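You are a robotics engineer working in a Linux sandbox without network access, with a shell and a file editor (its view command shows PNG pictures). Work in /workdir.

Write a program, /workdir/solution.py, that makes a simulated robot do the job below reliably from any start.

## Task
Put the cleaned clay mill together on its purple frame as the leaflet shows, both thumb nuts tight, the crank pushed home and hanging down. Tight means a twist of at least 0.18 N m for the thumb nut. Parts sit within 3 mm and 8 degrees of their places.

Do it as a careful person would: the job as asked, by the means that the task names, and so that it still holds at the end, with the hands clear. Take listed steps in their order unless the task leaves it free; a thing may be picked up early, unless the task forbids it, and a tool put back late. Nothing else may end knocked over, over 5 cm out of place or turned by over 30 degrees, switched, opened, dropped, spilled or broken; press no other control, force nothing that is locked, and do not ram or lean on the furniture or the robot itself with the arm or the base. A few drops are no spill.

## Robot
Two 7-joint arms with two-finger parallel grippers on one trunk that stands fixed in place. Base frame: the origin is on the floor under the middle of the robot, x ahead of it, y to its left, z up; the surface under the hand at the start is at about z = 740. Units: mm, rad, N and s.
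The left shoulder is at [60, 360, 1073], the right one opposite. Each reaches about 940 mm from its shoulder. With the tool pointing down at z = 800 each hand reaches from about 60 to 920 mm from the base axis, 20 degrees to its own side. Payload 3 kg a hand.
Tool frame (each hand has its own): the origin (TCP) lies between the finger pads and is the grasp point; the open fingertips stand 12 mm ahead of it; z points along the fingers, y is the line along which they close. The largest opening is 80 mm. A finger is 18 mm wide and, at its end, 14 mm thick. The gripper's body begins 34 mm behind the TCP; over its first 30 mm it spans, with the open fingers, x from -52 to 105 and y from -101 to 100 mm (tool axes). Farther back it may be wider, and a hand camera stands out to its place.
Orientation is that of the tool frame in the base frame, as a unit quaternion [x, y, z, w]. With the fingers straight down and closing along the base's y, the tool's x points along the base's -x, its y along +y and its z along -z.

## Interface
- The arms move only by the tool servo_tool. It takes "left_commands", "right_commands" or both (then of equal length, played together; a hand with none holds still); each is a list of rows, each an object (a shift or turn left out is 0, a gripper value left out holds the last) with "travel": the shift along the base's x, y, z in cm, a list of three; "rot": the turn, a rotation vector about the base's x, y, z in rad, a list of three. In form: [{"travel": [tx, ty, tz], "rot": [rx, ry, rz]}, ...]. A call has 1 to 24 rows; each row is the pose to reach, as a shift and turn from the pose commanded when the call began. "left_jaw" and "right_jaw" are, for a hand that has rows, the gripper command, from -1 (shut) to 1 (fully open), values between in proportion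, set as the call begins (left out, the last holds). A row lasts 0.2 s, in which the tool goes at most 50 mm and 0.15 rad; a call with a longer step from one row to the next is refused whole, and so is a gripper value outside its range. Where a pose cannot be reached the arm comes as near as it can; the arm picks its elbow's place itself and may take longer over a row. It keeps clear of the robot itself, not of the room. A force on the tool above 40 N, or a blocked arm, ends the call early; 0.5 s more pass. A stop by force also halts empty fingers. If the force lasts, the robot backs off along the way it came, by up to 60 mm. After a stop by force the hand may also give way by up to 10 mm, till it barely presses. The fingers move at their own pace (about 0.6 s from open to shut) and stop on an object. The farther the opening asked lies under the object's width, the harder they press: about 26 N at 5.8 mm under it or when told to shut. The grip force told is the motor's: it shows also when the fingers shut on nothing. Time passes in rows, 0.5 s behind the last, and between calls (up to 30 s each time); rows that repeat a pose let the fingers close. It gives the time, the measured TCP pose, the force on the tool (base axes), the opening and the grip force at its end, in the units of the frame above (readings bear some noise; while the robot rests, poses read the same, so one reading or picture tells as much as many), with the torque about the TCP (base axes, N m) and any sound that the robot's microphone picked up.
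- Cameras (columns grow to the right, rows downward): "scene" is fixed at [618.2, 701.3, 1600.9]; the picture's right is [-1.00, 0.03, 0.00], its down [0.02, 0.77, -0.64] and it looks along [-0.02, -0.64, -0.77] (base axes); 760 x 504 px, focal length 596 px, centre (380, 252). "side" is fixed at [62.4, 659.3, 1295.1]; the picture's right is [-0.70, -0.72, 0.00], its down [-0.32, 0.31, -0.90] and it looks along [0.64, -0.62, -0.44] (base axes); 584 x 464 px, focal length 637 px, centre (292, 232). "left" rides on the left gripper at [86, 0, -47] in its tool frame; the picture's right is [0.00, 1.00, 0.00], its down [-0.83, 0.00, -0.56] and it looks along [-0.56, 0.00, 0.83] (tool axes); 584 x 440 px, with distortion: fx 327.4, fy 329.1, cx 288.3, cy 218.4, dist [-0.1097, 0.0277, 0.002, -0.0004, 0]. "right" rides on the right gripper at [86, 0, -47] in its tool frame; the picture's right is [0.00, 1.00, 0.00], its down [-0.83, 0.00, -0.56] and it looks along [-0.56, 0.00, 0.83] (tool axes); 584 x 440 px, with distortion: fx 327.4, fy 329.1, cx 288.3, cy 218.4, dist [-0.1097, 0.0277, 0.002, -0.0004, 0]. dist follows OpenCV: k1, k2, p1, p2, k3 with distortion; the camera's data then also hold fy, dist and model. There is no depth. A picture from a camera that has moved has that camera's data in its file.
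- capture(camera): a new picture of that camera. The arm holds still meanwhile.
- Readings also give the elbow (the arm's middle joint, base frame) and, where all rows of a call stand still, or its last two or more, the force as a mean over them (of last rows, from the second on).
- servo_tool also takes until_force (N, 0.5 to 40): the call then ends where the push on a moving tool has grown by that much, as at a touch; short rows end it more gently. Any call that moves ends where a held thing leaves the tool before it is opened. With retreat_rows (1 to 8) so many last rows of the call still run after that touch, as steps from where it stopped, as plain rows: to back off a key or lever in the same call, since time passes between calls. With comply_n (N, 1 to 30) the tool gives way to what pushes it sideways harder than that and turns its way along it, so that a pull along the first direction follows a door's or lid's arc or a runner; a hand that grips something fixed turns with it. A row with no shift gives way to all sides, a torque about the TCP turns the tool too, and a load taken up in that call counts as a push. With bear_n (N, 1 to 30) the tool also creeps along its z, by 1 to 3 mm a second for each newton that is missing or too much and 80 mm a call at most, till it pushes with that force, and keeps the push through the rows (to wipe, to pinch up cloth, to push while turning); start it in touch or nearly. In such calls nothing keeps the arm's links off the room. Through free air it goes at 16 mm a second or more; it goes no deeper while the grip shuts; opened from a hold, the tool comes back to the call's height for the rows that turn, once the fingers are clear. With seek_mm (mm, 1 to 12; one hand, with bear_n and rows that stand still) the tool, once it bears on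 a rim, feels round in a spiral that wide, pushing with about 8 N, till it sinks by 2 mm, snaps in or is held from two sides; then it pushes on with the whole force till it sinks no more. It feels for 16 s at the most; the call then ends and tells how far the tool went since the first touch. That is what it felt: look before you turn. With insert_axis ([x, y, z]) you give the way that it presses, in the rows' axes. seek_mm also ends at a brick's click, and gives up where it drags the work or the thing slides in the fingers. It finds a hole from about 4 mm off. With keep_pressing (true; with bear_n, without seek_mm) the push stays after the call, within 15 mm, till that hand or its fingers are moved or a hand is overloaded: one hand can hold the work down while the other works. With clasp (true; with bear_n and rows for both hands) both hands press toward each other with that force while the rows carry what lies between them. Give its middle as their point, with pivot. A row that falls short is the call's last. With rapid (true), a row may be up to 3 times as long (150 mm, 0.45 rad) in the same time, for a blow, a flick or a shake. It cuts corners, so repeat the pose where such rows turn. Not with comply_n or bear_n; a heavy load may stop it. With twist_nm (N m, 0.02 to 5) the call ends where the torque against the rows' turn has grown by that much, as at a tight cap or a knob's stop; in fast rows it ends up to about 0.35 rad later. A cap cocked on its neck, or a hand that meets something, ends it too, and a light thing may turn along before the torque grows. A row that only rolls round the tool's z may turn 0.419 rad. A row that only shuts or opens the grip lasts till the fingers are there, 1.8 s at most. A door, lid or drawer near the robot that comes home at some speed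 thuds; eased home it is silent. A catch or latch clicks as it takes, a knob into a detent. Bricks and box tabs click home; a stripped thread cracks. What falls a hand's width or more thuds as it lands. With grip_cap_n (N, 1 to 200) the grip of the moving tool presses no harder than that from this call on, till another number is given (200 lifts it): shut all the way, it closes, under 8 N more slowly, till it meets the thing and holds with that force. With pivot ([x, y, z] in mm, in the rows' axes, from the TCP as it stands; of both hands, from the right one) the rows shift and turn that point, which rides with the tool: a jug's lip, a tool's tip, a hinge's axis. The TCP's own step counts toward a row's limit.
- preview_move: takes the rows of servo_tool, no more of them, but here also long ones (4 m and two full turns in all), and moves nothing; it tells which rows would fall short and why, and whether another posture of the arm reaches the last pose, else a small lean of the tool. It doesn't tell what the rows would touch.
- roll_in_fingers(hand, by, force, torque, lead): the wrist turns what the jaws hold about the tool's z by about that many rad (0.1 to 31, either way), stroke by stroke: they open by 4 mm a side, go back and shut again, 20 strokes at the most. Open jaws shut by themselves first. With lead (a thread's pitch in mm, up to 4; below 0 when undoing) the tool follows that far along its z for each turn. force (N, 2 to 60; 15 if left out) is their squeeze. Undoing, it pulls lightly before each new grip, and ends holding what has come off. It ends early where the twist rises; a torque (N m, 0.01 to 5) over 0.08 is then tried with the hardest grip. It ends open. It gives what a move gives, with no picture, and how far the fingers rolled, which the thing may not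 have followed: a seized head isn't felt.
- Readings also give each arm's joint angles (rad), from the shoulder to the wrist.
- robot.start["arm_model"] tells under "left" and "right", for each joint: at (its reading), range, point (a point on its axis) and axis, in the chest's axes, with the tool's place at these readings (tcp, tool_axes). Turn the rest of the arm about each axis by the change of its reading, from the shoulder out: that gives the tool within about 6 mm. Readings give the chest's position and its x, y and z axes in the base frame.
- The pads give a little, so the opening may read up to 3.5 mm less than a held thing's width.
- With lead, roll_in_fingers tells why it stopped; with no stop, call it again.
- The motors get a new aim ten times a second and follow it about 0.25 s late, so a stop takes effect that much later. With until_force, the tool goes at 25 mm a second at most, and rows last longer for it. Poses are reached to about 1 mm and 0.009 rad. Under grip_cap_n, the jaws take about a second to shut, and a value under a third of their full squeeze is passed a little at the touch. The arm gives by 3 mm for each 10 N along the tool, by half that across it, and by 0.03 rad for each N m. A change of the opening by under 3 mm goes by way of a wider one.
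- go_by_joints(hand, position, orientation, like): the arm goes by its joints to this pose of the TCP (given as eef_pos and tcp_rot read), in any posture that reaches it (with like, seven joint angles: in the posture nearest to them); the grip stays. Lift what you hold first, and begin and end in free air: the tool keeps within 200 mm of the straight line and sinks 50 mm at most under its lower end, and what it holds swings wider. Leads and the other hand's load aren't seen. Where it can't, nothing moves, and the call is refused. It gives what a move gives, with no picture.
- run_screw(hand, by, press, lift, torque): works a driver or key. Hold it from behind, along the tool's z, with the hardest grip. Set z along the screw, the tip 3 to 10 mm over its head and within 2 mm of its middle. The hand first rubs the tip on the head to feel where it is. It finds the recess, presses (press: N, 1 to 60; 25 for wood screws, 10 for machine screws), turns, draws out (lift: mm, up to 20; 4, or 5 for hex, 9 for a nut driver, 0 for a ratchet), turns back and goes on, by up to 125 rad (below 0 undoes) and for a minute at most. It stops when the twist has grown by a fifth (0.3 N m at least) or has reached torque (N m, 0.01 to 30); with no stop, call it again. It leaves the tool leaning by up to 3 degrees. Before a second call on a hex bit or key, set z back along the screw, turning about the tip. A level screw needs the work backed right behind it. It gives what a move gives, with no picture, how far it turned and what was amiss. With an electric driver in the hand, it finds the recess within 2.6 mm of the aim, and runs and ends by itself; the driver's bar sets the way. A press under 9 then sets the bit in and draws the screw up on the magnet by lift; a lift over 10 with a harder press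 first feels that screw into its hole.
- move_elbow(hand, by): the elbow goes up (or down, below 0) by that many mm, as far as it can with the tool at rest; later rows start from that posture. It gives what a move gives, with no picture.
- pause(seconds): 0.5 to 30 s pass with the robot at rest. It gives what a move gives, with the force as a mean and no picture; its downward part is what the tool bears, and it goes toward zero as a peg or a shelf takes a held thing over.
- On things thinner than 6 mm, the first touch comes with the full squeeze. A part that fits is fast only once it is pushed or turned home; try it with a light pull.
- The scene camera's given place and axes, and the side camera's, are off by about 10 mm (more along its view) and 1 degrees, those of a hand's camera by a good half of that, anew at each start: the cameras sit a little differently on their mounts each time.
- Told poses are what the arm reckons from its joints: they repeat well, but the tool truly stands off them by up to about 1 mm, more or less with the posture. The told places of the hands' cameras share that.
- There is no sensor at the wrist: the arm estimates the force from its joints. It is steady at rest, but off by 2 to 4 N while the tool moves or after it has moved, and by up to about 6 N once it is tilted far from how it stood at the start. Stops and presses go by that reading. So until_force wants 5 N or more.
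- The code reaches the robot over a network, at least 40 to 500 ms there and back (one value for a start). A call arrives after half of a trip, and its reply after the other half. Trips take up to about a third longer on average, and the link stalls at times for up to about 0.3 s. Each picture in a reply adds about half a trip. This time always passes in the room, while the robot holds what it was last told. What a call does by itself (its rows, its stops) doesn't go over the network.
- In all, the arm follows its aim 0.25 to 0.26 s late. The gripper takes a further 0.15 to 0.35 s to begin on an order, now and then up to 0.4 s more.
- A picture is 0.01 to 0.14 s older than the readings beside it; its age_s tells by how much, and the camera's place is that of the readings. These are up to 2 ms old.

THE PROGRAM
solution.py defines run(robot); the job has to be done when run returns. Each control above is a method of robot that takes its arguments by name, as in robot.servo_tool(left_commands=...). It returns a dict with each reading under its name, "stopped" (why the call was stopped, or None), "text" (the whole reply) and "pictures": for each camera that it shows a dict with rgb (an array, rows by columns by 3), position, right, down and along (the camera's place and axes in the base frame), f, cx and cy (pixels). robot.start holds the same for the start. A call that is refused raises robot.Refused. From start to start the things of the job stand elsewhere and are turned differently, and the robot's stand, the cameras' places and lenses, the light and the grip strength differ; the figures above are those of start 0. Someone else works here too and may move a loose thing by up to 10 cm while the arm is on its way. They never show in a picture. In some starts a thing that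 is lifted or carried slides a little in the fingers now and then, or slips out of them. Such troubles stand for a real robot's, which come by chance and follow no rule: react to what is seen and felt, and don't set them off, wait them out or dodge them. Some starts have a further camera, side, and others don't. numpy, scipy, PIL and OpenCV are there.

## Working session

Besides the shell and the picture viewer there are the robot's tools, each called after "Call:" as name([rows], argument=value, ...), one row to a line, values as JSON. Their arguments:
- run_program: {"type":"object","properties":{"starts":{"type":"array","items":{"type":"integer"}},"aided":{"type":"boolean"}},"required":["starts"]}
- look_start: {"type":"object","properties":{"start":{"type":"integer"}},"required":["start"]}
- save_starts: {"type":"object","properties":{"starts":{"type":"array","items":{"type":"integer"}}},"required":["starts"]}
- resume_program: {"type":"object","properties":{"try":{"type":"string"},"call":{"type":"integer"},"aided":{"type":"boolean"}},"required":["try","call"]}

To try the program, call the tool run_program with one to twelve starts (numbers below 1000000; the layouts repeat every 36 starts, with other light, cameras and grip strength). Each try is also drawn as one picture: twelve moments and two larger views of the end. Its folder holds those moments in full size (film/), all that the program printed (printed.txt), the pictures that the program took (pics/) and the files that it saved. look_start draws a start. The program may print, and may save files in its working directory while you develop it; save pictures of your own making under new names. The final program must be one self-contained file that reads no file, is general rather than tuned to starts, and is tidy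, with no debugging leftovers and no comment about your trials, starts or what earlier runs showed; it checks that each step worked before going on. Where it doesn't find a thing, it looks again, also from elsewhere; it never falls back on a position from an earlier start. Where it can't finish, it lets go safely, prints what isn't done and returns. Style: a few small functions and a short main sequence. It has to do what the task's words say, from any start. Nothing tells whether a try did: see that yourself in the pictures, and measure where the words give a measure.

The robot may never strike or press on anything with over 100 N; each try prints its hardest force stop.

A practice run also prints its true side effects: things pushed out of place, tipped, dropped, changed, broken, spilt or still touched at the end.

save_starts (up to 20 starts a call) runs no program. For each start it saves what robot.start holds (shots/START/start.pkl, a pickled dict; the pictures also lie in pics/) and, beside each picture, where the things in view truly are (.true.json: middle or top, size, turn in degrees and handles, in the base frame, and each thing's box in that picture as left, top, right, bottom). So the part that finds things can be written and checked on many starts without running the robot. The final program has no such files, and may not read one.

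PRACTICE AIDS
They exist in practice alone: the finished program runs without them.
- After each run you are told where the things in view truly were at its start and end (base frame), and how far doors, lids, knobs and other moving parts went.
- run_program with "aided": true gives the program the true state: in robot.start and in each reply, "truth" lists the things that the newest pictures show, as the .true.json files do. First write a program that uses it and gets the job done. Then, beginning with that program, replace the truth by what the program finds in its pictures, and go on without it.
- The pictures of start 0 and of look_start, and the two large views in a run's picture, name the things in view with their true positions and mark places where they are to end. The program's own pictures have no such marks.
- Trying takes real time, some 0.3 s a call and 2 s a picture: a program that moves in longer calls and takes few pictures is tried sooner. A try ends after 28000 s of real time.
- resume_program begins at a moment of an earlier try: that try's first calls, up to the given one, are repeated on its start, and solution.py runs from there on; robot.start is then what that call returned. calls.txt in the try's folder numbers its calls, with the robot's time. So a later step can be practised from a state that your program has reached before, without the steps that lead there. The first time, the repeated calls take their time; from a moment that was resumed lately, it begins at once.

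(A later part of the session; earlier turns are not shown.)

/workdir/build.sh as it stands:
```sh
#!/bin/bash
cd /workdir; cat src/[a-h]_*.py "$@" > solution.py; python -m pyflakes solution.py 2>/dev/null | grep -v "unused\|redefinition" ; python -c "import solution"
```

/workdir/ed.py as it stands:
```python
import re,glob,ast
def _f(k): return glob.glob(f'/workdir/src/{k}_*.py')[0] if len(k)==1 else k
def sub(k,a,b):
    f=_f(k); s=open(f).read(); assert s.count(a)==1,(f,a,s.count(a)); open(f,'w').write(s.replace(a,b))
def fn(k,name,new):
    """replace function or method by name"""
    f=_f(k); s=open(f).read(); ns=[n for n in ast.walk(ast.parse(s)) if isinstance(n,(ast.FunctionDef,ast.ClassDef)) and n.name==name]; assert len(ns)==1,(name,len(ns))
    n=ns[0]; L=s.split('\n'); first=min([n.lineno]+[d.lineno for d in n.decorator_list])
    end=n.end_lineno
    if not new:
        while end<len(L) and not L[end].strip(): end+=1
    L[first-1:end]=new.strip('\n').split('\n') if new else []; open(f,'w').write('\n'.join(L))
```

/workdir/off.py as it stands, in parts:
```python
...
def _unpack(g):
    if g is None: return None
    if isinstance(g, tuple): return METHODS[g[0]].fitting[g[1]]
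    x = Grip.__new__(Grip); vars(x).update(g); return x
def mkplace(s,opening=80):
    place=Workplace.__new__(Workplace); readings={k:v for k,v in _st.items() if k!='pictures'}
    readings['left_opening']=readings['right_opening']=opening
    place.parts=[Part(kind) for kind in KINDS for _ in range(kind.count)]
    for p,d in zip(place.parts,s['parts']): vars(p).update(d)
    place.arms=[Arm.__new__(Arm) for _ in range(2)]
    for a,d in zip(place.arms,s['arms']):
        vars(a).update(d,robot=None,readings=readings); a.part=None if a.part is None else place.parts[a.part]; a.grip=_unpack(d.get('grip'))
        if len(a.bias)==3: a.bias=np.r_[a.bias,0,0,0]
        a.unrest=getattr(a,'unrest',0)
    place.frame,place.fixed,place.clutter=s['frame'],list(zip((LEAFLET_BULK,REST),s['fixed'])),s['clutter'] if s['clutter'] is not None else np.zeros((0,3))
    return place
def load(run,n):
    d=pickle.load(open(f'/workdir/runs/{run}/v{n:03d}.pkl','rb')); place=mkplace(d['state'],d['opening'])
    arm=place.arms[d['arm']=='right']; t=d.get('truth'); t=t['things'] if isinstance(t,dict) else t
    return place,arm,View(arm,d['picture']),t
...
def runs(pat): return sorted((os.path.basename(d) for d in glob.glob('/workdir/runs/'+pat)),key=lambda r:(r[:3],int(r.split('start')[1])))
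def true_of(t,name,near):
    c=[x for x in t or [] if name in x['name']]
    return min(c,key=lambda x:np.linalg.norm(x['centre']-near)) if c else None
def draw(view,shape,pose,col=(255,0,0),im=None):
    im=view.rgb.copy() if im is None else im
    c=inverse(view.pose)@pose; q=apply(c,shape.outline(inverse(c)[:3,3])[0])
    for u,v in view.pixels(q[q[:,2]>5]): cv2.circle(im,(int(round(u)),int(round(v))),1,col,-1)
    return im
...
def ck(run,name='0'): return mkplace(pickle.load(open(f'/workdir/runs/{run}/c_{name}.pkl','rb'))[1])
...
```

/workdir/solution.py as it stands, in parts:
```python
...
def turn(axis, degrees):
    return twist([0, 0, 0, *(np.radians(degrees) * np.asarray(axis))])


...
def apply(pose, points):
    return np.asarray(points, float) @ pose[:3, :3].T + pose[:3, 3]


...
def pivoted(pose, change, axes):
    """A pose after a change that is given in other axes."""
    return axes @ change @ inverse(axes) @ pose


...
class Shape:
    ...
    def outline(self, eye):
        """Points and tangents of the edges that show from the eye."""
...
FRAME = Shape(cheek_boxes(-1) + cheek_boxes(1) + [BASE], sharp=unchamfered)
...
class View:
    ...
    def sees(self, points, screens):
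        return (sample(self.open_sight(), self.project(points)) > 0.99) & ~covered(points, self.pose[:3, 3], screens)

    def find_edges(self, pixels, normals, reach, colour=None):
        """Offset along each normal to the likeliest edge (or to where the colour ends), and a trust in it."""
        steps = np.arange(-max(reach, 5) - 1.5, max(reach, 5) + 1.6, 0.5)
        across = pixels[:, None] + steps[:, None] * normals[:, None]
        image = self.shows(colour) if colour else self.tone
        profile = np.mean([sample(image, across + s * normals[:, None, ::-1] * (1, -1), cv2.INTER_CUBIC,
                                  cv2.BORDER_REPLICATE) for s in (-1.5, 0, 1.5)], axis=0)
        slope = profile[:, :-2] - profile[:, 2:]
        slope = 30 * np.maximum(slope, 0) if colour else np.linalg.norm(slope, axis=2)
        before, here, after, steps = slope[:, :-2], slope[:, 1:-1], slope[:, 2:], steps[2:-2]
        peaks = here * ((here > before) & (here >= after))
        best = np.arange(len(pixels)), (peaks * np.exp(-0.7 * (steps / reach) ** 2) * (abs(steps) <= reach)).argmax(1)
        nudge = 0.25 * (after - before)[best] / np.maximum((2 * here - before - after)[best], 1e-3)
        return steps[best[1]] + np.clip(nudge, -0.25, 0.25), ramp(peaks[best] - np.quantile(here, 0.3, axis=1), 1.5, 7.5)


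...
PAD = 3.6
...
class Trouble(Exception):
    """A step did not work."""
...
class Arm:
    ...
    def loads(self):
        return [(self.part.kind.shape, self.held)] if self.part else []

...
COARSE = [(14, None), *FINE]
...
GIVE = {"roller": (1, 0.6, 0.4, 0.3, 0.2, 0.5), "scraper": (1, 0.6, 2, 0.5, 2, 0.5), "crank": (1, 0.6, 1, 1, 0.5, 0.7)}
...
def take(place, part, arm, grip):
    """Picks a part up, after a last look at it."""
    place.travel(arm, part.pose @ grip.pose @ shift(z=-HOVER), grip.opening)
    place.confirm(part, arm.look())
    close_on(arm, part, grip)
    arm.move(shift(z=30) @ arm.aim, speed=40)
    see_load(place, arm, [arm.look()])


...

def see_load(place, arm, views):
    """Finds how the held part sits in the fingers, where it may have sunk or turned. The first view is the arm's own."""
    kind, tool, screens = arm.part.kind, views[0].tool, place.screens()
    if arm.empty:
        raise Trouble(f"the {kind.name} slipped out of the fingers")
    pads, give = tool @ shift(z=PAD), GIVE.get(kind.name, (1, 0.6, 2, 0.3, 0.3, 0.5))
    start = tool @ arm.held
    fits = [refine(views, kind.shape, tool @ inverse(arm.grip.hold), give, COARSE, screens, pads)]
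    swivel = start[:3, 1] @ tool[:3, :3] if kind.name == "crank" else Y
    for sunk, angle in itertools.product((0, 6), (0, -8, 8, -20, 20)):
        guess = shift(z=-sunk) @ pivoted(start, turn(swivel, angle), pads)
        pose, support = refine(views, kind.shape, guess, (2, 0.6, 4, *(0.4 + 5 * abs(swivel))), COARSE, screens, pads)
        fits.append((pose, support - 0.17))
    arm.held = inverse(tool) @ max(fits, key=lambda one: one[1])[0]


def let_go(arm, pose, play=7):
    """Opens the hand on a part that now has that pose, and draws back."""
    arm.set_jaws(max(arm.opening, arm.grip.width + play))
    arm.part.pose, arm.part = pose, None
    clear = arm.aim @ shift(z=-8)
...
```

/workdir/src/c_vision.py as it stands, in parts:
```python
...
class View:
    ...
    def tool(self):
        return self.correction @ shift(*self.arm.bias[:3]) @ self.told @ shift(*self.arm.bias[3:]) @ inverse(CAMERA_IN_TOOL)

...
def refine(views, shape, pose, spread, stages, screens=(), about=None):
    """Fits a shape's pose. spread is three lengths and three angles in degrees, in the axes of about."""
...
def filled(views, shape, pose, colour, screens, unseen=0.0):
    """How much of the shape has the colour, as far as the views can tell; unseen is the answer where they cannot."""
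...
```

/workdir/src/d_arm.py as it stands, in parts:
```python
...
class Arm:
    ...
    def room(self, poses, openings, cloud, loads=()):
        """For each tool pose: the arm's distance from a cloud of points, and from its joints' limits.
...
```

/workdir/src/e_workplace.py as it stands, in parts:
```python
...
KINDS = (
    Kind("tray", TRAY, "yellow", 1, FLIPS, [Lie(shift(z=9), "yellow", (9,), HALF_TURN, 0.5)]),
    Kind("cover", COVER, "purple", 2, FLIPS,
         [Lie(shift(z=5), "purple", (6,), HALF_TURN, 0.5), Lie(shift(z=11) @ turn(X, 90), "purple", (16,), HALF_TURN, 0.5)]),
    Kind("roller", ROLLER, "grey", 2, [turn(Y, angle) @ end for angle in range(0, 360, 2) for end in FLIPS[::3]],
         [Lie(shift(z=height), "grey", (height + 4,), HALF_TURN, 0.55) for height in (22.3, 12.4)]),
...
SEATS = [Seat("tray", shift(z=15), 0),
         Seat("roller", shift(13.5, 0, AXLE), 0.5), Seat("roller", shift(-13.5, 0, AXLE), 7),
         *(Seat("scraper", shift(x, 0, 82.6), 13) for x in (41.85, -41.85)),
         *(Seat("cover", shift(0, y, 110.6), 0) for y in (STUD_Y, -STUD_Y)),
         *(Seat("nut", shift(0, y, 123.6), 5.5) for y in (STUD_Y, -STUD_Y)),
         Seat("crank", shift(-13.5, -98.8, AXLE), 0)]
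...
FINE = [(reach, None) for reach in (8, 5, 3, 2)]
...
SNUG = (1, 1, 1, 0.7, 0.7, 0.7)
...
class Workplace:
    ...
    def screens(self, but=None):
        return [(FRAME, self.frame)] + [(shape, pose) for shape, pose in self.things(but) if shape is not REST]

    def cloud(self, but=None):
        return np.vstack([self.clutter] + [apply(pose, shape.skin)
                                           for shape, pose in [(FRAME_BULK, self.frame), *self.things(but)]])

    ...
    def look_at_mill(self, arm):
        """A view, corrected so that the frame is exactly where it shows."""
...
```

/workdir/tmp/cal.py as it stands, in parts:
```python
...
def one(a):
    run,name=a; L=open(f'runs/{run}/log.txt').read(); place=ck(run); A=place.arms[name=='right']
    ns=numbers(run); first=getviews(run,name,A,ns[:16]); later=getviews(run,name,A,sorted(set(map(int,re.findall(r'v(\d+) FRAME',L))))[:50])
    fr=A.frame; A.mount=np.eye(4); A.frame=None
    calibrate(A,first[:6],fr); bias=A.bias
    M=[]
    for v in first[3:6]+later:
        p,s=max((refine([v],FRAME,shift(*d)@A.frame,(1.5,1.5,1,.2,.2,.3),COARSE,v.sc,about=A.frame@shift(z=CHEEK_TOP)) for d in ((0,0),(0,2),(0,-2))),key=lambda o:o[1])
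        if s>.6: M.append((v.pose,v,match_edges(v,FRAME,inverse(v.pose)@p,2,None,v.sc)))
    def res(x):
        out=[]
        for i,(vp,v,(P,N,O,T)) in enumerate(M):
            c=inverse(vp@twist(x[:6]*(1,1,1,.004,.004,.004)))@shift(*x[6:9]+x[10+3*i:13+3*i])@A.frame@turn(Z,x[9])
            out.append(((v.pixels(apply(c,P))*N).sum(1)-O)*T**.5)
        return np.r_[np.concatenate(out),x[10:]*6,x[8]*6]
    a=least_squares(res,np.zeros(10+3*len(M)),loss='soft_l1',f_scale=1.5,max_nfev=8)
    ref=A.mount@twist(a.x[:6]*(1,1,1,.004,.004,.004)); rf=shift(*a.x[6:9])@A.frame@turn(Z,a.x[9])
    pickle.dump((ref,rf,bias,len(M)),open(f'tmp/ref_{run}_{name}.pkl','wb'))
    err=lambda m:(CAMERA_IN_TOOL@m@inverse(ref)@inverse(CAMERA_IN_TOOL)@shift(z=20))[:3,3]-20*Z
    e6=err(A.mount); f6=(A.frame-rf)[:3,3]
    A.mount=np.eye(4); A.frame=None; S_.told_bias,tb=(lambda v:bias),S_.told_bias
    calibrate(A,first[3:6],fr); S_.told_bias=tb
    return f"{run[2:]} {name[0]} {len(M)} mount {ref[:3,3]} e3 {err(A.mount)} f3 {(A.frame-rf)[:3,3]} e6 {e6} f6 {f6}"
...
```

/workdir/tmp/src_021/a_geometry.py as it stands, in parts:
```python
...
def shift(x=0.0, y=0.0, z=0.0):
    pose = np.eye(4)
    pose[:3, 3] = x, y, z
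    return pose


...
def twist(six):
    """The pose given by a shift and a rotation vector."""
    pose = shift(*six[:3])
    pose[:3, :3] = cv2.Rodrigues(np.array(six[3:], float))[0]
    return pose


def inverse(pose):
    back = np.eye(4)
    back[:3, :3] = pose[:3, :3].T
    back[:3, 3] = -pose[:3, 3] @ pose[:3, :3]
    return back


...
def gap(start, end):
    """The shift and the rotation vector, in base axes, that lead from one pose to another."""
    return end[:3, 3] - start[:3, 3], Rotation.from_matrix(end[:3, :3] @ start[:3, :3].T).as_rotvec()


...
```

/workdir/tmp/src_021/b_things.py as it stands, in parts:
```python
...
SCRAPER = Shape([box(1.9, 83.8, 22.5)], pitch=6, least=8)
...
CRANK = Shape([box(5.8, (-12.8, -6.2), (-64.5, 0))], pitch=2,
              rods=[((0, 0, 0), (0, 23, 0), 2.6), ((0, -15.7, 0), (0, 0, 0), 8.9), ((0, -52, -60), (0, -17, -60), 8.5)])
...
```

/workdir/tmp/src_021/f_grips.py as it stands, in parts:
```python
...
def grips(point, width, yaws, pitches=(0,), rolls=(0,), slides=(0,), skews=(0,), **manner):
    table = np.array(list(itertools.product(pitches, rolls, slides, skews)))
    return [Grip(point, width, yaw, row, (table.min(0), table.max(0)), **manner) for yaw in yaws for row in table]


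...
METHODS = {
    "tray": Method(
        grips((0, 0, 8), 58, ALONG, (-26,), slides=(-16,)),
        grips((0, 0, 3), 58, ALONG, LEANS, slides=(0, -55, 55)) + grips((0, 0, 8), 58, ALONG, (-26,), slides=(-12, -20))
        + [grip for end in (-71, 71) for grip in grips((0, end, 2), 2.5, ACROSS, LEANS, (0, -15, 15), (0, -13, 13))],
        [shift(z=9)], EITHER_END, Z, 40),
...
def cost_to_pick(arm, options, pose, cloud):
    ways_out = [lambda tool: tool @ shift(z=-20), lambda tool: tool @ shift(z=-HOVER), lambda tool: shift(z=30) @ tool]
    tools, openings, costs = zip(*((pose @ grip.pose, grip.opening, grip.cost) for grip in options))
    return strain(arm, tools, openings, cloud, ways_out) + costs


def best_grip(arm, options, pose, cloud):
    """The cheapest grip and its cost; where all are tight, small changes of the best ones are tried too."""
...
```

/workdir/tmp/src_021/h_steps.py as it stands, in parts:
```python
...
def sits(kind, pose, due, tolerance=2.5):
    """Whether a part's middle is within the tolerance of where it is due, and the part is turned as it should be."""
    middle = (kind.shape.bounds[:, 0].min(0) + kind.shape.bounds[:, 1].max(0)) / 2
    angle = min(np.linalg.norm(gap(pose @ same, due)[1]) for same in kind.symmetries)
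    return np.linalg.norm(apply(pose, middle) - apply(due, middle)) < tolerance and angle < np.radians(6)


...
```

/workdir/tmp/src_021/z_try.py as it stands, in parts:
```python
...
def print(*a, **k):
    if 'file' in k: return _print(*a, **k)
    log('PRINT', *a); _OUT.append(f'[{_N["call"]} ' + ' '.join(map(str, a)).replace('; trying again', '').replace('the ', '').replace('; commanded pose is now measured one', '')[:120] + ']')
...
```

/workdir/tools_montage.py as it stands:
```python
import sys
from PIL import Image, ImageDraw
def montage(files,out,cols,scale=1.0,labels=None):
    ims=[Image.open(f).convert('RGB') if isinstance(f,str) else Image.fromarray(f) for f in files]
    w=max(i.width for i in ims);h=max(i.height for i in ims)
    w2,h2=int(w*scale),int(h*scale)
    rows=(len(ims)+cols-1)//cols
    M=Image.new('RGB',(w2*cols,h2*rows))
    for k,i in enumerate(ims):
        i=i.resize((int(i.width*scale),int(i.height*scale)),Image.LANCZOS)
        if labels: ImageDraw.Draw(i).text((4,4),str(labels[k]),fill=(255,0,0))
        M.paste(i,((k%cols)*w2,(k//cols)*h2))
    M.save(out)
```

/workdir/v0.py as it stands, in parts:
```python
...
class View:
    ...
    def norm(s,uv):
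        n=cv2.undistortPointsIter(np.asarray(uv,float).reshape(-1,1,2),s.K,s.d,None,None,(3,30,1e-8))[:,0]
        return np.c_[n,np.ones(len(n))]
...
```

```bash
cd /workdir && cat > tmp/q.py <<'E'
from off import *
run='021_start123'; ims=[]
for n in (285,294,296,299):
    pl,arm,v,t=load(run,n); ims.append(draw(v,SCRAPER,arm.frame@SEATS[3].pose) if n>290 else v.rgb)
    print(n,[(np.round(x['centre']),x['tilt'],x['yaw']) for x in t if 'scraper' in x['name']])
montage(ims,'tmp/a.png',2,1)
E
python - <<'E'
import re
s=open('/workdir/off.py').read()
if 'len(a.bias)==3' not in s:
    s=s.replace("a.grip=_unpack(d.get('grip'))\n","a.grip=_unpack(d.get('grip'))\n        if len(a.bias)==3: a.bias=np.r_[a.bias,0,0,0]\n        a.unrest=getattr(a,'unrest',0)\n")
    open('/workdir/off.py','w').write(s)
E
python - < tmp/q.py
```

```text
285 [(array([748.,  58., 867.]), 2, 90.0), (array([466., 166., 763.]), 0, 120.0)]
294 [(array([747.,  75., 820.]), 43, 91.0), (array([466., 166., 763.]), 0, 120.0)]
296 [(array([747.,  75., 820.]), 43, 91.0), (array([466., 166., 763.]), 0, 120.0)]
299 [(array([747.,  75., 820.]), 43, 91.0), (array([466., 166., 763.]), 0, 120.0)]
```

View /workdir/tmp/a.png

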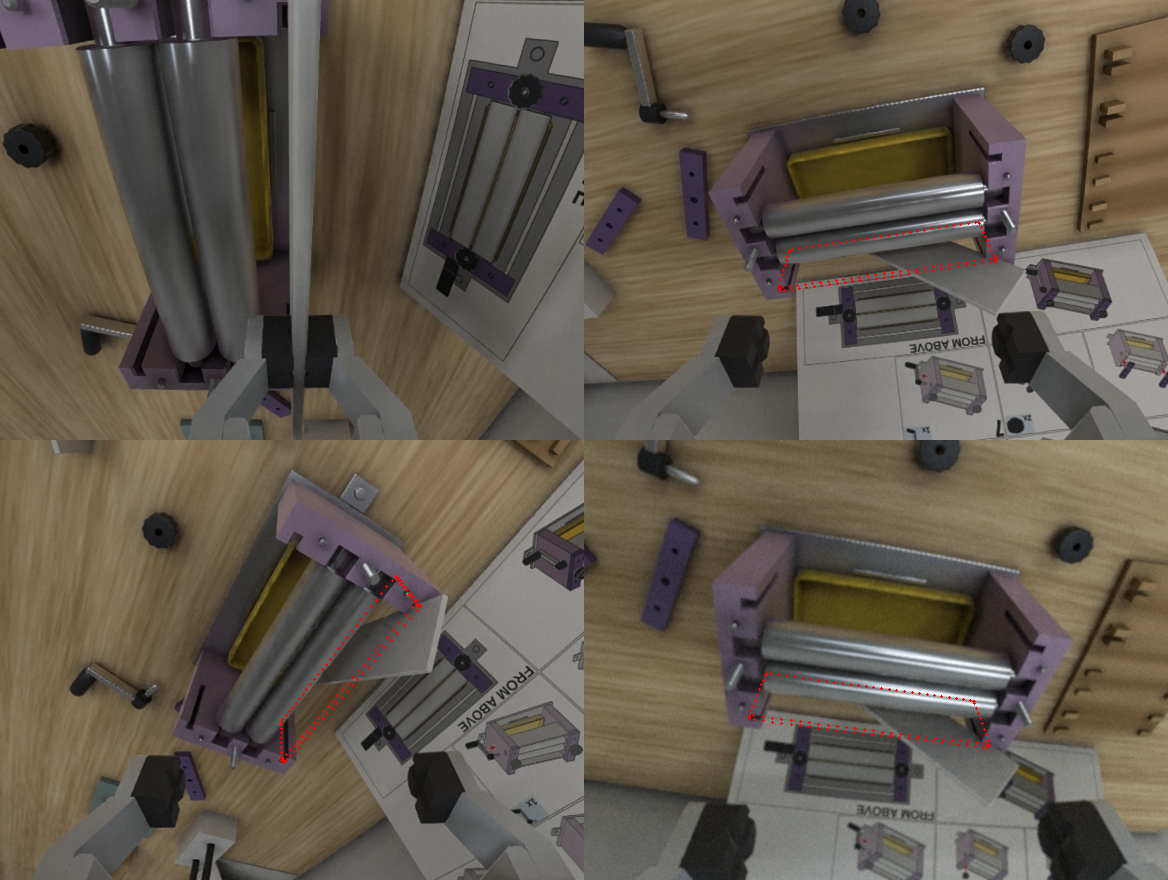

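```bash
cd /workdir && cat > tmp/seatstat.py <<'E'
from off import *
import re
from multiprocessing import Pool
def one(run):
    L=open(f'runs/{run}/log.txt').read(); out=[]
    calls={int(k):int(n) for k,n in re.findall(r'===== (\d+) call (\d+)',L)}
    for k in range(1,11):
        if k not in calls or not os.path.exists(f'runs/{run}/v{calls[k]:03d}.pkl'): continue
        pl,arm,v,t=load(run,calls[k]); arm.look=lambda:v; v=pl.look_at_mill(arm)
        for j,seat in enumerate(SEATS):
            if j!=k-1 and (j,k) not in ((1,1),(2,2),(3,3),(4,4),(5,5),(6,5),(7,6),(8,7),(9,9)): continue
            kind=[x for x in KINDS if x.name==seat.name][0]; due=pl.frame@seat.pose
            part=min((p for p in pl.parts if p.kind is kind and p.pose is not None),key=lambda p:np.linalg.norm(p.pose[:3,3]-due[:3,3]),default=None) if j==k-1 else None
            sc=pl.screens(part)
            pose,s=refine([v],kind.shape,due,SNUG,FINE[1:],sc)
            out.append((j,j==k-1,s,filled([v],kind.shape,pose,kind.colour,sc,1),sits(kind,pose,due),run))
    return out
with Pool(2) as P: R=sum(P.map(one,runs('019*')+runs('02[01]*')),[])
for j,seat in enumerate(SEATS):
    for pos in (True,False):
        r=[x for x in R if x[0]==j and x[1]==pos]
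        if not r: continue
        r.sort(key=lambda x:x[2]*x[3]*(1 if pos else -1))
        print(j,seat.name,'in ' if pos else 'out',len(r),' '.join('%.2f/%.2f%s(%s)'%(x[2],x[3],'' if x[4] else 'x',x[5][1:3]+':'+x[5][9:]) for x in r[:4]),'med %.2f/%.2f'%tuple(np.median([x[2:4] for x in r],0)))
E
python - < tmp/seatstat.py
```

```text
0 tray in  25 0.77/0.98(19:8) 0.78/0.99(21:140) 0.80/0.99(20:118) 0.83/0.99(19:5) med 0.89/0.99
1 roller in  25 0.52/0.82(19:5) 0.52/0.82(19:8) 0.52/0.87(21:134) 0.55/0.88(20:130) med 0.67/0.89
1 roller out 25 0.33/0.15(19:8) 0.41/0.11(21:142) 0.42/0.11(20:142) 0.41/0.10(20:132) med 0.33/0.09
2 roller in  23 0.84/0.73(20:130) 0.82/0.76(21:137) 0.87/0.73(20:121) 0.86/0.74(21:142) med 0.87/0.77
2 roller out 25 0.29/0.23(21:132) 0.27/0.24(20:132) 0.29/0.22x(20:125) 0.24/0.18(19:2) med 0.23/0.15
3 scraper in  25 0.40/0.57(21:123) 0.81/1.00(20:129) 0.88/1.00(19:2) 0.89/1.00(20:126) med 0.98/1.00
3 scraper out 23 0.46/1.00(20:121) 0.55/0.75(19:5) 0.35/1.00(21:140) 0.50/0.23(21:137) med 0.52/0.09
4 scraper in  25 0.96/1.00(21:137) 0.97/1.00(19:67) 0.98/1.00(20:122) 0.99/1.00(20:142) med 0.99/1.00
4 scraper out 25 0.37/0.50x(21:137) 0.37/0.31x(21:134) 0.35/0.30x(20:119) 0.35/0.30(20:122) med 0.37/0.17
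5 cover in  24 0.70/1.00(19:8) 0.71/1.00(21:137) 0.72/1.00(21:123) 0.72/1.00(21:140) med 0.84/1.00
5 cover out 25 0.50/1.00x(20:128) 0.26/0.50(21:137) 0.22/0.58(20:129) 0.27/0.33(20:121) med 0.27/0.00
6 cover in  25 0.70/1.00(19:5) 0.71/1.00(21:142) 0.75/1.00(21:140) 0.76/1.00(21:123) med 0.90/1.00
6 cover out 25 0.28/0.05(19:8) 0.28/0.00(19:2) 0.31/0.00(20:125) 0.25/0.00(19:5) med 0.26/0.00
7 nut in  24 0.59/0.86(19:5) 0.64/0.91(20:130) 0.67/0.91(20:142) 0.70/0.89(20:126) med 0.76/0.91
7 nut out 24 0.32/0.24(19:2) 0.31/0.22(20:130) 0.30/0.20(19:43) 0.29/0.20(20:128) med 0.29/0.16
8 nut in  23 0.20/0.04(19:8) 0.25/0.11(19:67) 0.73/0.82(21:140) 0.76/0.89(21:123) med 0.86/0.91
8 nut out 25 0.38/0.13(20:129) 0.30/0.14(20:118) 0.33/0.12(21:138) 0.31/0.12(19:67) med 0.30/0.10
9 crank in  17 0.72/0.76(21:138) 0.74/0.75(20:125) 0.71/0.79(19:5) 0.71/0.78(21:140) med 0.80/0.81
9 crank out 23 0.82/0.93(19:67) 0.49/1.00(19:42) 0.33/0.80(19:8) 0.16/0.07(21:123) med 0.30/0.01
```

```bash
cd /workdir && cat > tmp/q.py <<'E'
from off import *
pl=ck('021_start132'); tray=pl.parts[0]; cloud=pl.cloud(tray); A=pl.arms[1]
for z in (8,10):
  for pitch in (-18,-22,-26,-30,-34):
    gs=grips((0,0,z),58,(90,),(pitch,),slides=range(-28,-3,3))
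    print(z,pitch,A.room([pl.frame@SEATS[0].pose@g.pose for g in gs],69,cloud)[0])
for pose in (twist([707.05,-98.31,753.67,*np.radians([1.18,1,-.21])]),pl.frame@SEATS[0].pose):
    tray.pose=pose; print(cost_to_pick(A,METHODS['tray'].fitting,pose,pl.cloud()),best_grip(A,METHODS['tray'].fetching,pose,pl.cloud())[1])
    g=METHODS['tray'].fitting[0]; T=pose@g.pose
    print(A.room([T,T@shift(z=-20),T@shift(z=-55),shift(z=30)@T],69,pl.cloud())[0])
for n in (63,77,93):
    print([ (x['centre'],x['yaw'],x['tilt']) for x in load('021_start132',n)[3] if 'tray' in x['name']])
print(pl.frame[:3,3])
E
python - < tmp/q.py
```

```text
8 -18 [-11.1 -11.1 -11.6 -10.9  -9.2  -6.3  -3.9  -4.2  -1.3]
8 -22 [-12.  -10.8  -8.4  -5.4  -2.5   0.4   0.2   2.6   0.2]
8 -26 [-6.7 -3.7 -0.8  2.2  4.6  2.2 -0.5 -3.2 -5.9]
8 -30 [  0.6  -0.3  -1.8  -3.2  -4.5  -7.   -9.6 -12.1 -14.7]
8 -34 [ -8.7 -10.1 -11.3 -12.3 -13.8 -16.2 -18.5 -18.5 -18.5]
10 -18 [-11.6 -11.7 -11.7 -11.5  -8.6  -6.6  -4.2  -2.7  -0.8]
10 -22 [-12.2 -10.9  -8.   -5.   -2.1   0.8   2.1   2.6   0.1]
10 -26 [-6.4 -3.5 -0.5  2.5  5.5  3.1  0.4 -2.3 -5. ]
10 -30 [  0.7   1.4  -0.1  -1.5  -3.4  -6.   -8.6 -11.1 -13.7]
10 -34 [ -7.   -8.3  -9.5 -10.4 -12.6 -15.1 -17.6 -18.5 -18.5]
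[61.3 69.5] 55.26106842960791
[ 1.3  0.5 -4.9  8.2]
[64.9 64.9] 56.7047637155014
[ 4.6  0.1 -6.1  8.2]
[([706.0, -99.0, 755.0], 90.0, 0)]
[([705.0, -97.0, 756.0], 92.0, 3)]
[([705.0, -97.0, 755.0], 92.0, 0)]
[705.2 -99.2 740.3]
```

```bash
cd /workdir && grep "PRINT\|FIND" runs/021_start137/log.txt | sed -n '11,34p' | cut -c1-150; cat tmp/cases.py; ./lg.sh 021_start123 985 1012 150
```

```text
PRINT the cover slipped out of the fingers; trying again
FIND cover [44, 46, 48, 50] rating 1.00 [599.04 -53.36 744.97  -0.    -0.   -69.6 ]
PRINT the right arm was stopped on its way: stopped in row 11 (right hand): the held thing left the tool; the commanded pose is now the measured one; 
FIND tray [74, 76, 78, 80] rating 0.83 [ 901.19 -304.82  748.96    0.      0.    161.65]
PRINT the tray slipped out of the fingers; trying again
FIND tray [92, 94, 96] rating 0.75 [ 900.66 -309.24  748.98    0.      0.    161.34]
PRINT the tray has slid too far in the fingers; trying again
PRINT the thumb nut does not get tight; trying again
PRINT the thumb nut does not get tight; trying again
PRINT the thumb nut does not get tight; trying again
PRINT the thumb nut does not get tight; trying again
PRINT the thumb nut does not get tight; trying again
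PRINT the thumb nut does not get tight; trying again
PRINT the thumb nut does not get tight; trying again
PRINT the thumb nut does not get tight; trying again
PRINT the thumb nut does not get tight; trying again
PRINT the thumb nut does not get tight; trying again
PRINT the thumb nut does not get tight; trying again
PRINT the thumb nut does not get tight; trying again
PRINT giving up: too many mishaps in one step. Not in place: crank, nut, nut
from cases import *
import sys,time,os
from multiprocessing import Pool
def one(run):
    out=[]
    for run,call,place,part,views,t in cases(run):
        if len(views)<2: continue
        t0=time.time(); r=place.find(part,views,True)
        e=np.linalg.norm(middle(part)-t['centre']) if part.pose is not None else -1
        out.append(f"{run[1:3]}/{run[9:]}#{call} {part.kind.name[:3]} t{t['tilt']} z{t['centre'][2]-740:.0f} r{r:.2f} e{e:.0f}"+(' !!!' if not 0<=e<5 else ''))
    return out
with Pool(os.cpu_count()) as p: print('; '.join(sum(p.map(one,runs(os.environ.get('PAT','01[6-9]_*')),1),[])))
#986 t2103 r 2r [-0.2 -1. -0.5] -> [635.6 -114.8 836.3] o 16.7 37.1
#987 t2108 r 22r [-0. 7.5 0.] {uf: 14} -> [635.8 -110.1 836.0] F [0.8 -5.2 2.3] o 16.7 36.7
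#988 t2109 r 8r [-0. 19.5 0.] {uf: 8} -> [636.0 -109.5 835.7] o 16.8 36.3 {stopped: " 3 (right hand): touch
#989 t2110 r 11r [-0.8 21.8 0.8] {uf: 10} -> [635.5 -109.7 836.1] o 16.8 37.5 {stopped: " 4 (right hand): touch
#990 t2111 r 2r [-0.2 -5. 0.4] -> [635.3 -113.7 836.8] o 16.7 37.3
PRINT the crank did not go in; trying again
#991 t2112 r 2r [0. 0. 20.] -> [635.0 -113.8 856.4] o 16.7 37.1
#992 t2116 r 8r [0.8 -14.5 -19.8] -> [636.2 -128.7 836.8] o 16.7 36.9
 v993 TRUE crank in tool [16.5 30.5 -6.5] -90.0 122 [786.0 843.0]
 v993 CRANK sup 0.96 moved [0.38 -0.8 -0.34] [-0.53 -0.07 -0.46] at [693. -89.12 830.23]
#994 t2118 r 4r [-0.1 14.5 -0.2] -> [635.6 -114.3 836.9] o 16.7 37.1
 v995 TRUE crank in tool [16. 30.3 -6.5] -90.0 129 [781.0 845.0]
 v995 CRANK sup 0.97 moved [-0.07 0.02 -1.34] [-0.17 1.14 0.07] at [691.63 -74.53 829.8]
#996 t2120 r 4r [1.7 -0.2 -1.5] -> [637.9 -114.1 835.5] o 16.7 37.0
 v997 TRUE crank in tool [16.6 30.1 -6.5] -89.0 147 [769.0 845.0]
 v997 CRANK sup 0.97 moved [-0.17 0.38 -0.62] [0.36 0.94 0.13] at [692.07 -73.79 830.58]
#998 t2122 r 2r [0.1 0.4 -0.4] -> [638.1 -113.9 834.4] o 16.7 37.2
 v999 TRUE crank in tool [16.5 30.7 -5.8] -90.0 152 [766.0 844.0]
 v999 CRANK sup 0.98 moved [-0.02 -0.03 -0.81] [0.26 1.03 0.05] at [692.2 -74.54 830.03]
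#1000 t2123 r 2r [0.1 0.1 -0.4] -> [637.7 -113.9 834.6] o 16.7 37.0
PRINT the crank has slid too far in the fingers; trying again
#1001 t2124 r 2r [0. 0. 20.] -> [638.3 -113.5 854.3] o 16.7 36.9
PRINT there is no room to set the crank down; trying again
#1002 t2126 r 2r [0. 0. 20.] -> [637.8 -113.8 874.4] o 16.7 37.4
PRINT there is no room to set the crank down; trying again
#1003 t2128 r 2r [0. 0. 20.] -> [637.4 -113.6 894.8] o 16.7 37.0
PRINT there is no room to set the crank down; trying again
#1004 t2130 r 2r [0. 0. 20.] -> [638.0 -113.4 914.8] o 16.7 37.2
PRINT there is no room to set the crank down; trying again
#1005 t2131 r 2r [0. 0. 20.] -> [637.8 -113.9 934.3] o 16.7 36.8
PRINT there is no room to set the crank down; trying again
#1006 t2133 r 2r [0. 0. 20.] -> [638.1 -113.4 954.5] o 16.7 36.7
PRINT there is no room to set the crank down; trying again
#1007 t2135 r 2r [0. 0. 20.] -> [637.8 -113.4 974.5] o 16.7 36.8
PRINT there is no room to set the crank down; trying again
#1008 t2137 r 2r [0. 0. 20.] -> [637.8 -113.7 994.5] o 16.7 37.0
PRINT there is no room to set the crank down; trying again
#1009 t2139 r 2r [0. 0. 20.] -> [638.0 -113.8 1014.3] o 16.7 36.9
PRINT there is no room to set the crank down; trying again
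#1010 t2140 r 2r [0. 0. 20.] -> [637.7 -114.1 1034.8] o 16.7 37.4
PRINT there is no room to set the crank down; trying again
#1011 t2142 r 2r [0. 0. 20.] -> [638.3 -114.1 1054.0] o 16.7 37.3
PRINT giving up: too many mishaps in one step. Not in place: crank
PRINT there is no room to set the crank down; trying again
#1012 t2144 r 2r [0. 0. 20.] -> [635.7 -113.8 1072.9] o 16.7 36.3
PRINT there is no room to set the crank down; trying again
```

```bash
cd /workdir && ./lg.sh 021_start123 970 986 150; ./lg.sh 021_start140 335 350 150 | grep -i crank; cat > tmp/q.py <<'E'
from off import *
run='021_start123'; ims=[]
for n in (985,993,997,999):
    pl,arm,v,t=load(run,n); ims.append(draw(v,CRANK,v.tool@arm.held))
    print(n,[(x['centre'],x['size'],x['tilt'],x['yaw']) for x in t if 'crank' in x['name']], np.degrees(gap(arm.held,inverse(arm.grip.hold))[1]),v.tool[:3,2])
montage(ims,'tmp/a.png',2,.8)
E
python - < tmp/q.py
```

```text
#970 t2081 l 16r [-261. 498.4 44.3] -> [399.9 470.6 1049.2] o 80.0 0.1
#971 t2084 r 12r [143.2 309.5 -242.3] {jaw: -0.3} -> [542.6 -160.0 807.9] o 27.9 0.1
 v972 CRANK sup 0.65 moved [0.03 2.15 -0.] [-0. -0. -0.11] at [618.52 -117.54 748.73]
#973 t2086 r 2r [1.1 5.5 -9.4] -> [543.7 -154.7 798.5] o 27.9 0.2
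#974 t2089 r 11r [4.7 14.7 -42.3] {uf: 8.0} -> [548.9 -139.8 756.3] o 27.9 0.1
#975 t2090 r 5r [0. 0. 0.] {jaw: -1.0} -> [548.9 -139.8 756.3] o 16.7 37.1
#976 t2092 r 5r [0. 0. 30.] -> [548.6 -140.1 786.5] o 16.7 36.3
 v977 TRUE crank in tool [16. 29.7 -5.9] -107.0 90 [770.0 788.0]
 v977 CRANK sup 0.56 moved [-0.11 -0.06 -0.19] [-0.18 0.19 0.26] at [618.41 -117.65 778.79]
#978 t2094 r 5r [83.6 9.2 51.6] -> [632.5 -131.4 838.1] o 16.7 36.7
 v979 TRUE crank in tool [16.6 30.6 -6.2] -90.0 90 [822.0 840.0]
 v979 CRANK sup 0.73 moved [-0.16 -0.2 -0.] [0.15 0.27 0.45] at [693. -90.27 830.99]
#980 t2097 r 4r [-0.7 15.2 -0.1] -> [631.5 -116.0 837.4] o 16.7 36.9
 v981 TRUE crank in tool [16.1 29.7 -5.7] -90.0 90 [821.0 840.0]
 v981 CRANK sup 0.90 moved [-0.13 -1.89 -2.63] [-0.14 2.34 -0.12] at [689.8 -76.93 848.46]
#982 t2099 r 4r [1.7 1.9 -0.3] -> [633.3 -114.1 837.4] o 16.7 37.3
 v983 TRUE crank in tool [16.1 30.7 -5.3] -90.0 107 [801.0 842.0]
 v983 CRANK sup 0.76 moved [-0.13 -0.28 -0.02] [0.14 0.28 0.31] at [688.87 -73.14 812.09]
#984 t2101 r 4r [2.2 0.2 -0.5] -> [635.1 -113.7 837.0] o 16.7 36.8
 v985 TRUE crank in tool [16.2 30. -6.1] -90.0 124 [785.0 844.0]
 v985 CRANK sup 0.99 moved [-0.1 0.27 -1.17] [-0.01 1.1 -0.12] at [692.05 -74.04 829.77]
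#986 t2103 r 2r [-0.2 -1. -0.5] -> [635.6 -114.8 836.3] o 16.7 37.1
 v340 TRUE crank in tool [14.5 29.9 -4.5] -110.0 90 [769.0 787.0]
 v340 CRANK sup 0.70 moved [-0.06 0.35 -0.75] [0.14 0.56 0.13] at [530.34 -108.53 778.11]
 v342 TRUE crank in tool [14.5 29.8 -4.5] -91.0 90 [822.0 841.0]
 v342 CRANK sup 0.64 moved [-0.19 0.54 -0.88] [-0.29 0.44 0.17] at [690.4 -89.28 831.71]
 v344 TRUE crank in tool [14.4 29.6 -4.1] -91.0 90 [821.0 840.0]
 v344 CRANK sup 0.63 moved [-0.2 0.53 -0.83] [-0.31 0.4 0.18] at [691.1 -75.64 831.07]
985 [([656.0, -89.0, 814.0], [76.0, 18.0, 78.0], 124, -90.0)] [-31.6   0.1  12. ] [-0.5  0.3 -0.8]
993 [([657.0, -104.0, 815.0], [76.0, 18.0, 78.0], 122, -90.0)] [-30.6   0.1  11.5] [-0.5  0.3 -0.8]
997 [([648.0, -89.0, 807.0], [76.0, 18.0, 78.0], 147, -89.0)] [-53.7  -0.5  19.2] [-0.8  0.3 -0.5]
999 [([645.0, -89.0, 805.0], [76.0, 18.0, 78.0], 152, -90.0)] [-58.4  -0.2  21.3] [-0.8  0.3 -0.4]
```

View /workdir/tmp/a.png

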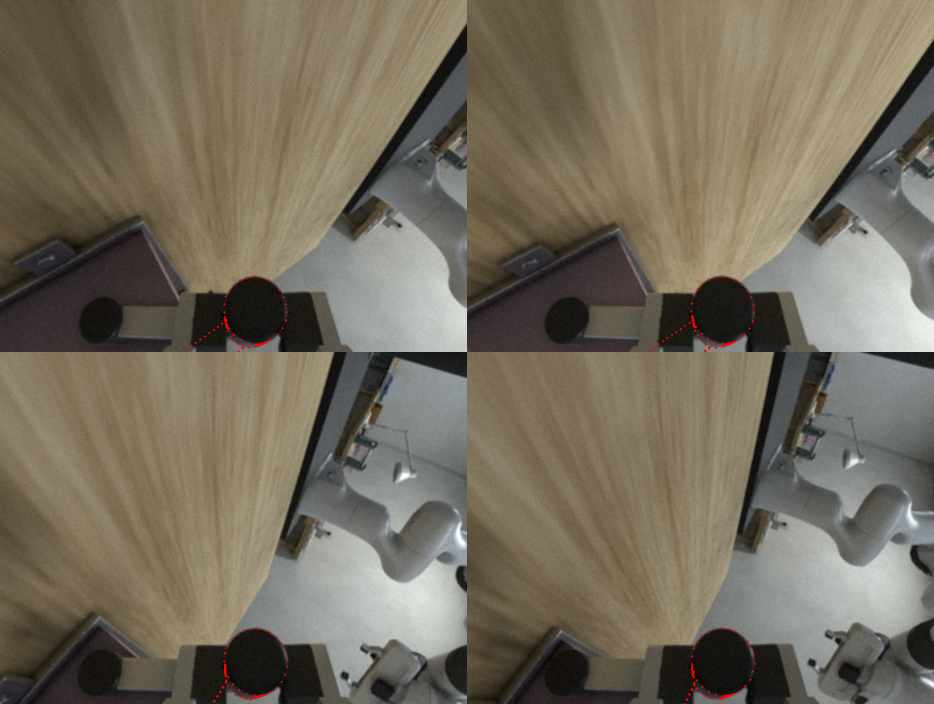

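```bash
cd /workdir && cp solution.py tmp/sol_old.py && cat > tmp/e3.py <<'E'
from ed import *
# ---- see_load: a guess gains nothing by hiding its edges
fn('g','see_load','''
def see_load(place, arm, views):
    """Finds how the held part sits in the fingers, where it may have sunk or turned. The first view is the arm's own.

    A guess has to fit clearly better than the plain grip, and counts for less the fewer of its edges would show.
    """
    kind, tool, screens = arm.part.kind, views[0].tool, place.screens()
    if arm.empty:
        raise Trouble(f"the {kind.name} slipped out of the fingers")
    pads, give = tool @ shift(z=PAD), GIVE.get(kind.name, (1, 0.6, 2, 0.3, 0.3, 0.5))
    fits = [refine(views, kind.shape, tool @ inverse(arm.grip.hold), give, COARSE, screens, pads)]
    swivel = arm.held[:3, 1] if kind.name == "crank" else Y
    for sunk, angle in itertools.product((0, 6), (0, -8, 8, -20, 20)):
        guess = shift(z=-sunk) @ pivoted(tool @ arm.held, turn(swivel, angle), pads)
        pose, support = refine(views, kind.shape, guess, (2, 0.6, 4, *(0.4 + 5 * abs(swivel))), COARSE, screens, pads)
        fits.append((pose, support - 0.17))
    poses, supports = zip(*fits)
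    edges = np.array([sum(view.edges_in_sight(kind.shape, pose, screens) for view in views) for pose in poses]) + 1
    arm.held = inverse(tool) @ poses[np.argmax(supports * np.minimum(edges / edges[0], 1))]
''')
sub('c','''    def find_edges(self''','''    def edges_in_sight(self, shape, pose, screens):
        return self.sees(apply(pose, shape.outline((inverse(pose) @ self.pose)[:3, 3])[0]), screens).sum()

    def find_edges(self''')
E
python - < tmp/e3.py; ./build.sh
cat > tmp/loads.py <<'E'
from off import *
import re,sys,importlib.util
from multiprocessing import Pool
def one(run):
    L=open(f'runs/{run}/log.txt').read(); out=[]; fr=set(map(int,re.findall(r'v(\d+) FRAME',L)))
    for n in map(int,re.findall(r'v(\d+) TRUE',L)):
        pl,arm,v,t=load(run,n); kind=arm.part.kind; views=[v]
        if np.linalg.norm(arm.bias)>2: continue
        if n in fr: arm.look=lambda:v; pl.look_at_mill(arm)
        if kind.name=='scraper' and n+1 in fr:
            p2,a2,w,_=load(run,n+1); a2.look=lambda:w; p2.look_at_mill(a2); views.append(w)
        x=true_of(t,kind.name,v.tool[:3,3]); fits=[]; r0=S_.refine
        def rec(*a,**k): fits.append(r0(*a,**k)); return fits[-1]
        S_.refine=rec
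        try: see_load(pl,arm,views)
        except Trouble: continue
        finally: S_.refine=r0
        sc=pl.screens(); mid=(kind.shape.bounds[:,0].min(0)+kind.shape.bounds[:,1].max(0))/2
        out.append(dict(run=run,n=n,kind=kind.name,true=x,poses=[p for p,_ in fits],sup=[s for _,s in fits],edges=[sum(w.edges_in_sight(kind.shape,p,sc) for w in views) for p,_ in fits],mid=mid))
    return out
with Pool(2) as P: R=sum(P.map(one,runs('01[6-9]*')+runs('02*'),1),[])
pickle.dump(R,open('tmp/loads.pkl','wb')); print(len(R))
E
time python - < tmp/loads.py
```

```text
1570
real	7m52.346s
user	15m9.351s
sys	0m2.086s
```

```bash
cd /workdir && cat > tmp/loads2.py <<'E'
from off import *
R=pickle.load(open('tmp/loads.pkl','rb'))
SH={k.name:k.shape for k in KINDS}
def err(r,p):
    z=apply(p,np.array(list(itertools.product(*np.array([SH[r['kind']].bounds[:,0].min(0),SH[r['kind']].bounds[:,1].max(0)]).T))))[:,2]
    z2=apply(p,np.vstack(SH[r['kind']].solids))[:,2]
    f=np.array(r['true']['foot_top_z'])
    return max(np.linalg.norm(apply(p,r['mid'])-r['true']['centre']),min(abs(f-(z.min(),z.max())).max(),abs(f-(z2.min(),z2.max())).max()))
for r in R: r['err']=np.array([err(r,p) for p in r['poses']]); r['sup']=np.array(r['sup']); r['e']=np.array(r['edges'])+1.
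m=np.r_[0,np.ones(10)]
rules={'old':lambda r:r['sup']-.17*m,'new':lambda r:(r['sup']-.17*m)*np.minimum(r['e']/r['e'][0],1),
 'sqrt':lambda r:(r['sup']-.17*m)*np.minimum(r['e']/r['e'][0],1)**.5,'.8':lambda r:(r['sup']-.17*m)*np.minimum(r['e']/r['e'][0]/.8,1),
 'max':lambda r:(r['sup']-.17*m)*np.minimum(r['e']/r['e'].max()/.8,1),'new.12':lambda r:(r['sup']-.12*m)*np.minimum(r['e']/r['e'][0],1),'nom':lambda r:-m}
for k in SH:
    Q=[r for r in R if r['kind']==k]; print(k,len(Q),'best>2.5:',sum(r['err'].min()>2.5 for r in Q),end=' | ')
    for name,f in rules.items():
        bad=[r for r in Q if r['err'][np.argmax(f(r))]>r['err'].min()+1.5]
        print(name,len(bad),end='; ')
    print()
    for r in Q:
        i=np.argmax(rules['new'](r)); j=r['err'].argmin()
        if r['err'][i]>r['err'][j]+2 and r['run']>'018': print('   ',r['run'],r['n'],i,'e%.1f s%.2f n%d'%(r['err'][i],r['sup'][i],r['e'][i]),'best',j,'e%.1f s%.2f n%d'%(r['err'][j],r['sup'][j],r['e'][j]),'n0 %d'%r['e'][0])
E
python - < tmp/loads2.py
```

```text
tray 189 best>2.5: 13 | old 22; new 22; sqrt 22; .8 22; max 19; new.12 14; nom 27; 
    018_start7 39 0 e34.9 s0.03 n140 best 4 e21.1 s0.07 n161 n0 140
    018_start16 39 0 e36.0 s0.04 n132 best 4 e23.4 s0.07 n147 n0 132
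    018_start31 39 0 e34.4 s0.03 n145 best 4 e20.2 s0.07 n166 n0 145
    019_start2 39 0 e35.6 s0.02 n148 best 4 e22.3 s0.05 n170 n0 148
    019_start2 76 0 e4.2 s0.81 n69 best 5 e1.9 s0.95 n88 n0 69
    019_start2 78 0 e5.5 s0.81 n68 best 7 e0.8 s0.96 n87 n0 68
    019_start2 85 0 e3.6 s0.79 n70 best 2 e0.5 s0.95 n71 n0 70
    019_start2 87 0 e4.4 s0.81 n69 best 6 e0.5 s0.96 n71 n0 69
    019_start5 39 0 e35.3 s0.03 n135 best 4 e21.4 s0.07 n154 n0 135
    019_start42 57 0 e35.9 s0.03 n142 best 4 e21.7 s0.06 n165 n0 142
    019_start43 64 0 e35.6 s0.03 n134 best 4 e20.2 s0.08 n157 n0 134
    019_start67 56 0 e35.4 s0.02 n148 best 4 e20.5 s0.08 n172 n0 148
    021_start132 122 9 e7.0 s0.97 n91 best 2 e0.8 s0.82 n80 n0 98
    021_start134 56 0 e5.1 s0.79 n68 best 2 e0.5 s0.95 n70 n0 68
    021_start134 58 0 e5.3 s0.82 n69 best 2 e0.9 s0.97 n70 n0 69
cover 248 best>2.5: 9 | old 4; new 4; sqrt 4; .8 4; max 5; new.12 4; nom 13; 
    019_start8 359 0 e39.7 s0.14 n89 best 6 e31.1 s0.26 n116 n0 89
    019_start8 361 6 e16.0 s0.37 n111 best 8 e13.7 s0.33 n111 n0 91
    019_start8 363 7 e19.2 s0.52 n110 best 8 e8.0 s0.45 n136 n0 87
    019_start43 42 8 e23.3 s0.34 n125 best 7 e9.8 s0.04 n126 n0 126
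roller 340 best>2.5: 14 | old 25; new 26; sqrt 25; .8 25; max 26; new.12 22; nom 29; 
    020_start118 74 0 e3.6 s0.57 n118 best 3 e1.0 s0.62 n120 n0 118
    020_start118 76 0 e4.3 s0.61 n119 best 3 e1.8 s0.67 n121 n0 119
    020_start118 78 0 e4.2 s0.59 n119 best 8 e1.8 s0.69 n121 n0 119
    020_start118 81 0 e4.3 s0.53 n119 best 8 e2.2 s0.66 n121 n0 119
    020_start132 73 0 e5.6 s0.58 n107 best 8 e1.0 s0.69 n109 n0 107
    020_start132 75 0 e5.7 s0.65 n109 best 8 e1.5 s0.66 n111 n0 109
    020_start132 77 0 e5.5 s0.65 n109 best 8 e1.4 s0.61 n111 n0 109
    021_start123 121 0 e4.9 s0.38 n86 best 2 e2.2 s0.21 n86 n0 86
    021_start134 89 0 e4.7 s0.60 n125 best 3 e2.6 s0.57 n119 n0 125
crank 197 best>2.5: 3 | old 7; new 0; sqrt 0; .8 0; max 0; new.12 0; nom 0; 
scraper 341 best>2.5: 9 | old 6; new 5; sqrt 5; .8 5; max 6; new.12 5; nom 14; 
    020_start126 108 3 e10.2 s0.94 n46 best 0 e2.3 s0.74 n46 n0 46
    021_start134 148 0 e13.8 s0.78 n73 best 3 e11.1 s0.79 n74 n0 73
nut 255 best>2.5: 1 | old 1; new 1; sqrt 1; .8 1; max 1; new.12 1; nom 2; 
```

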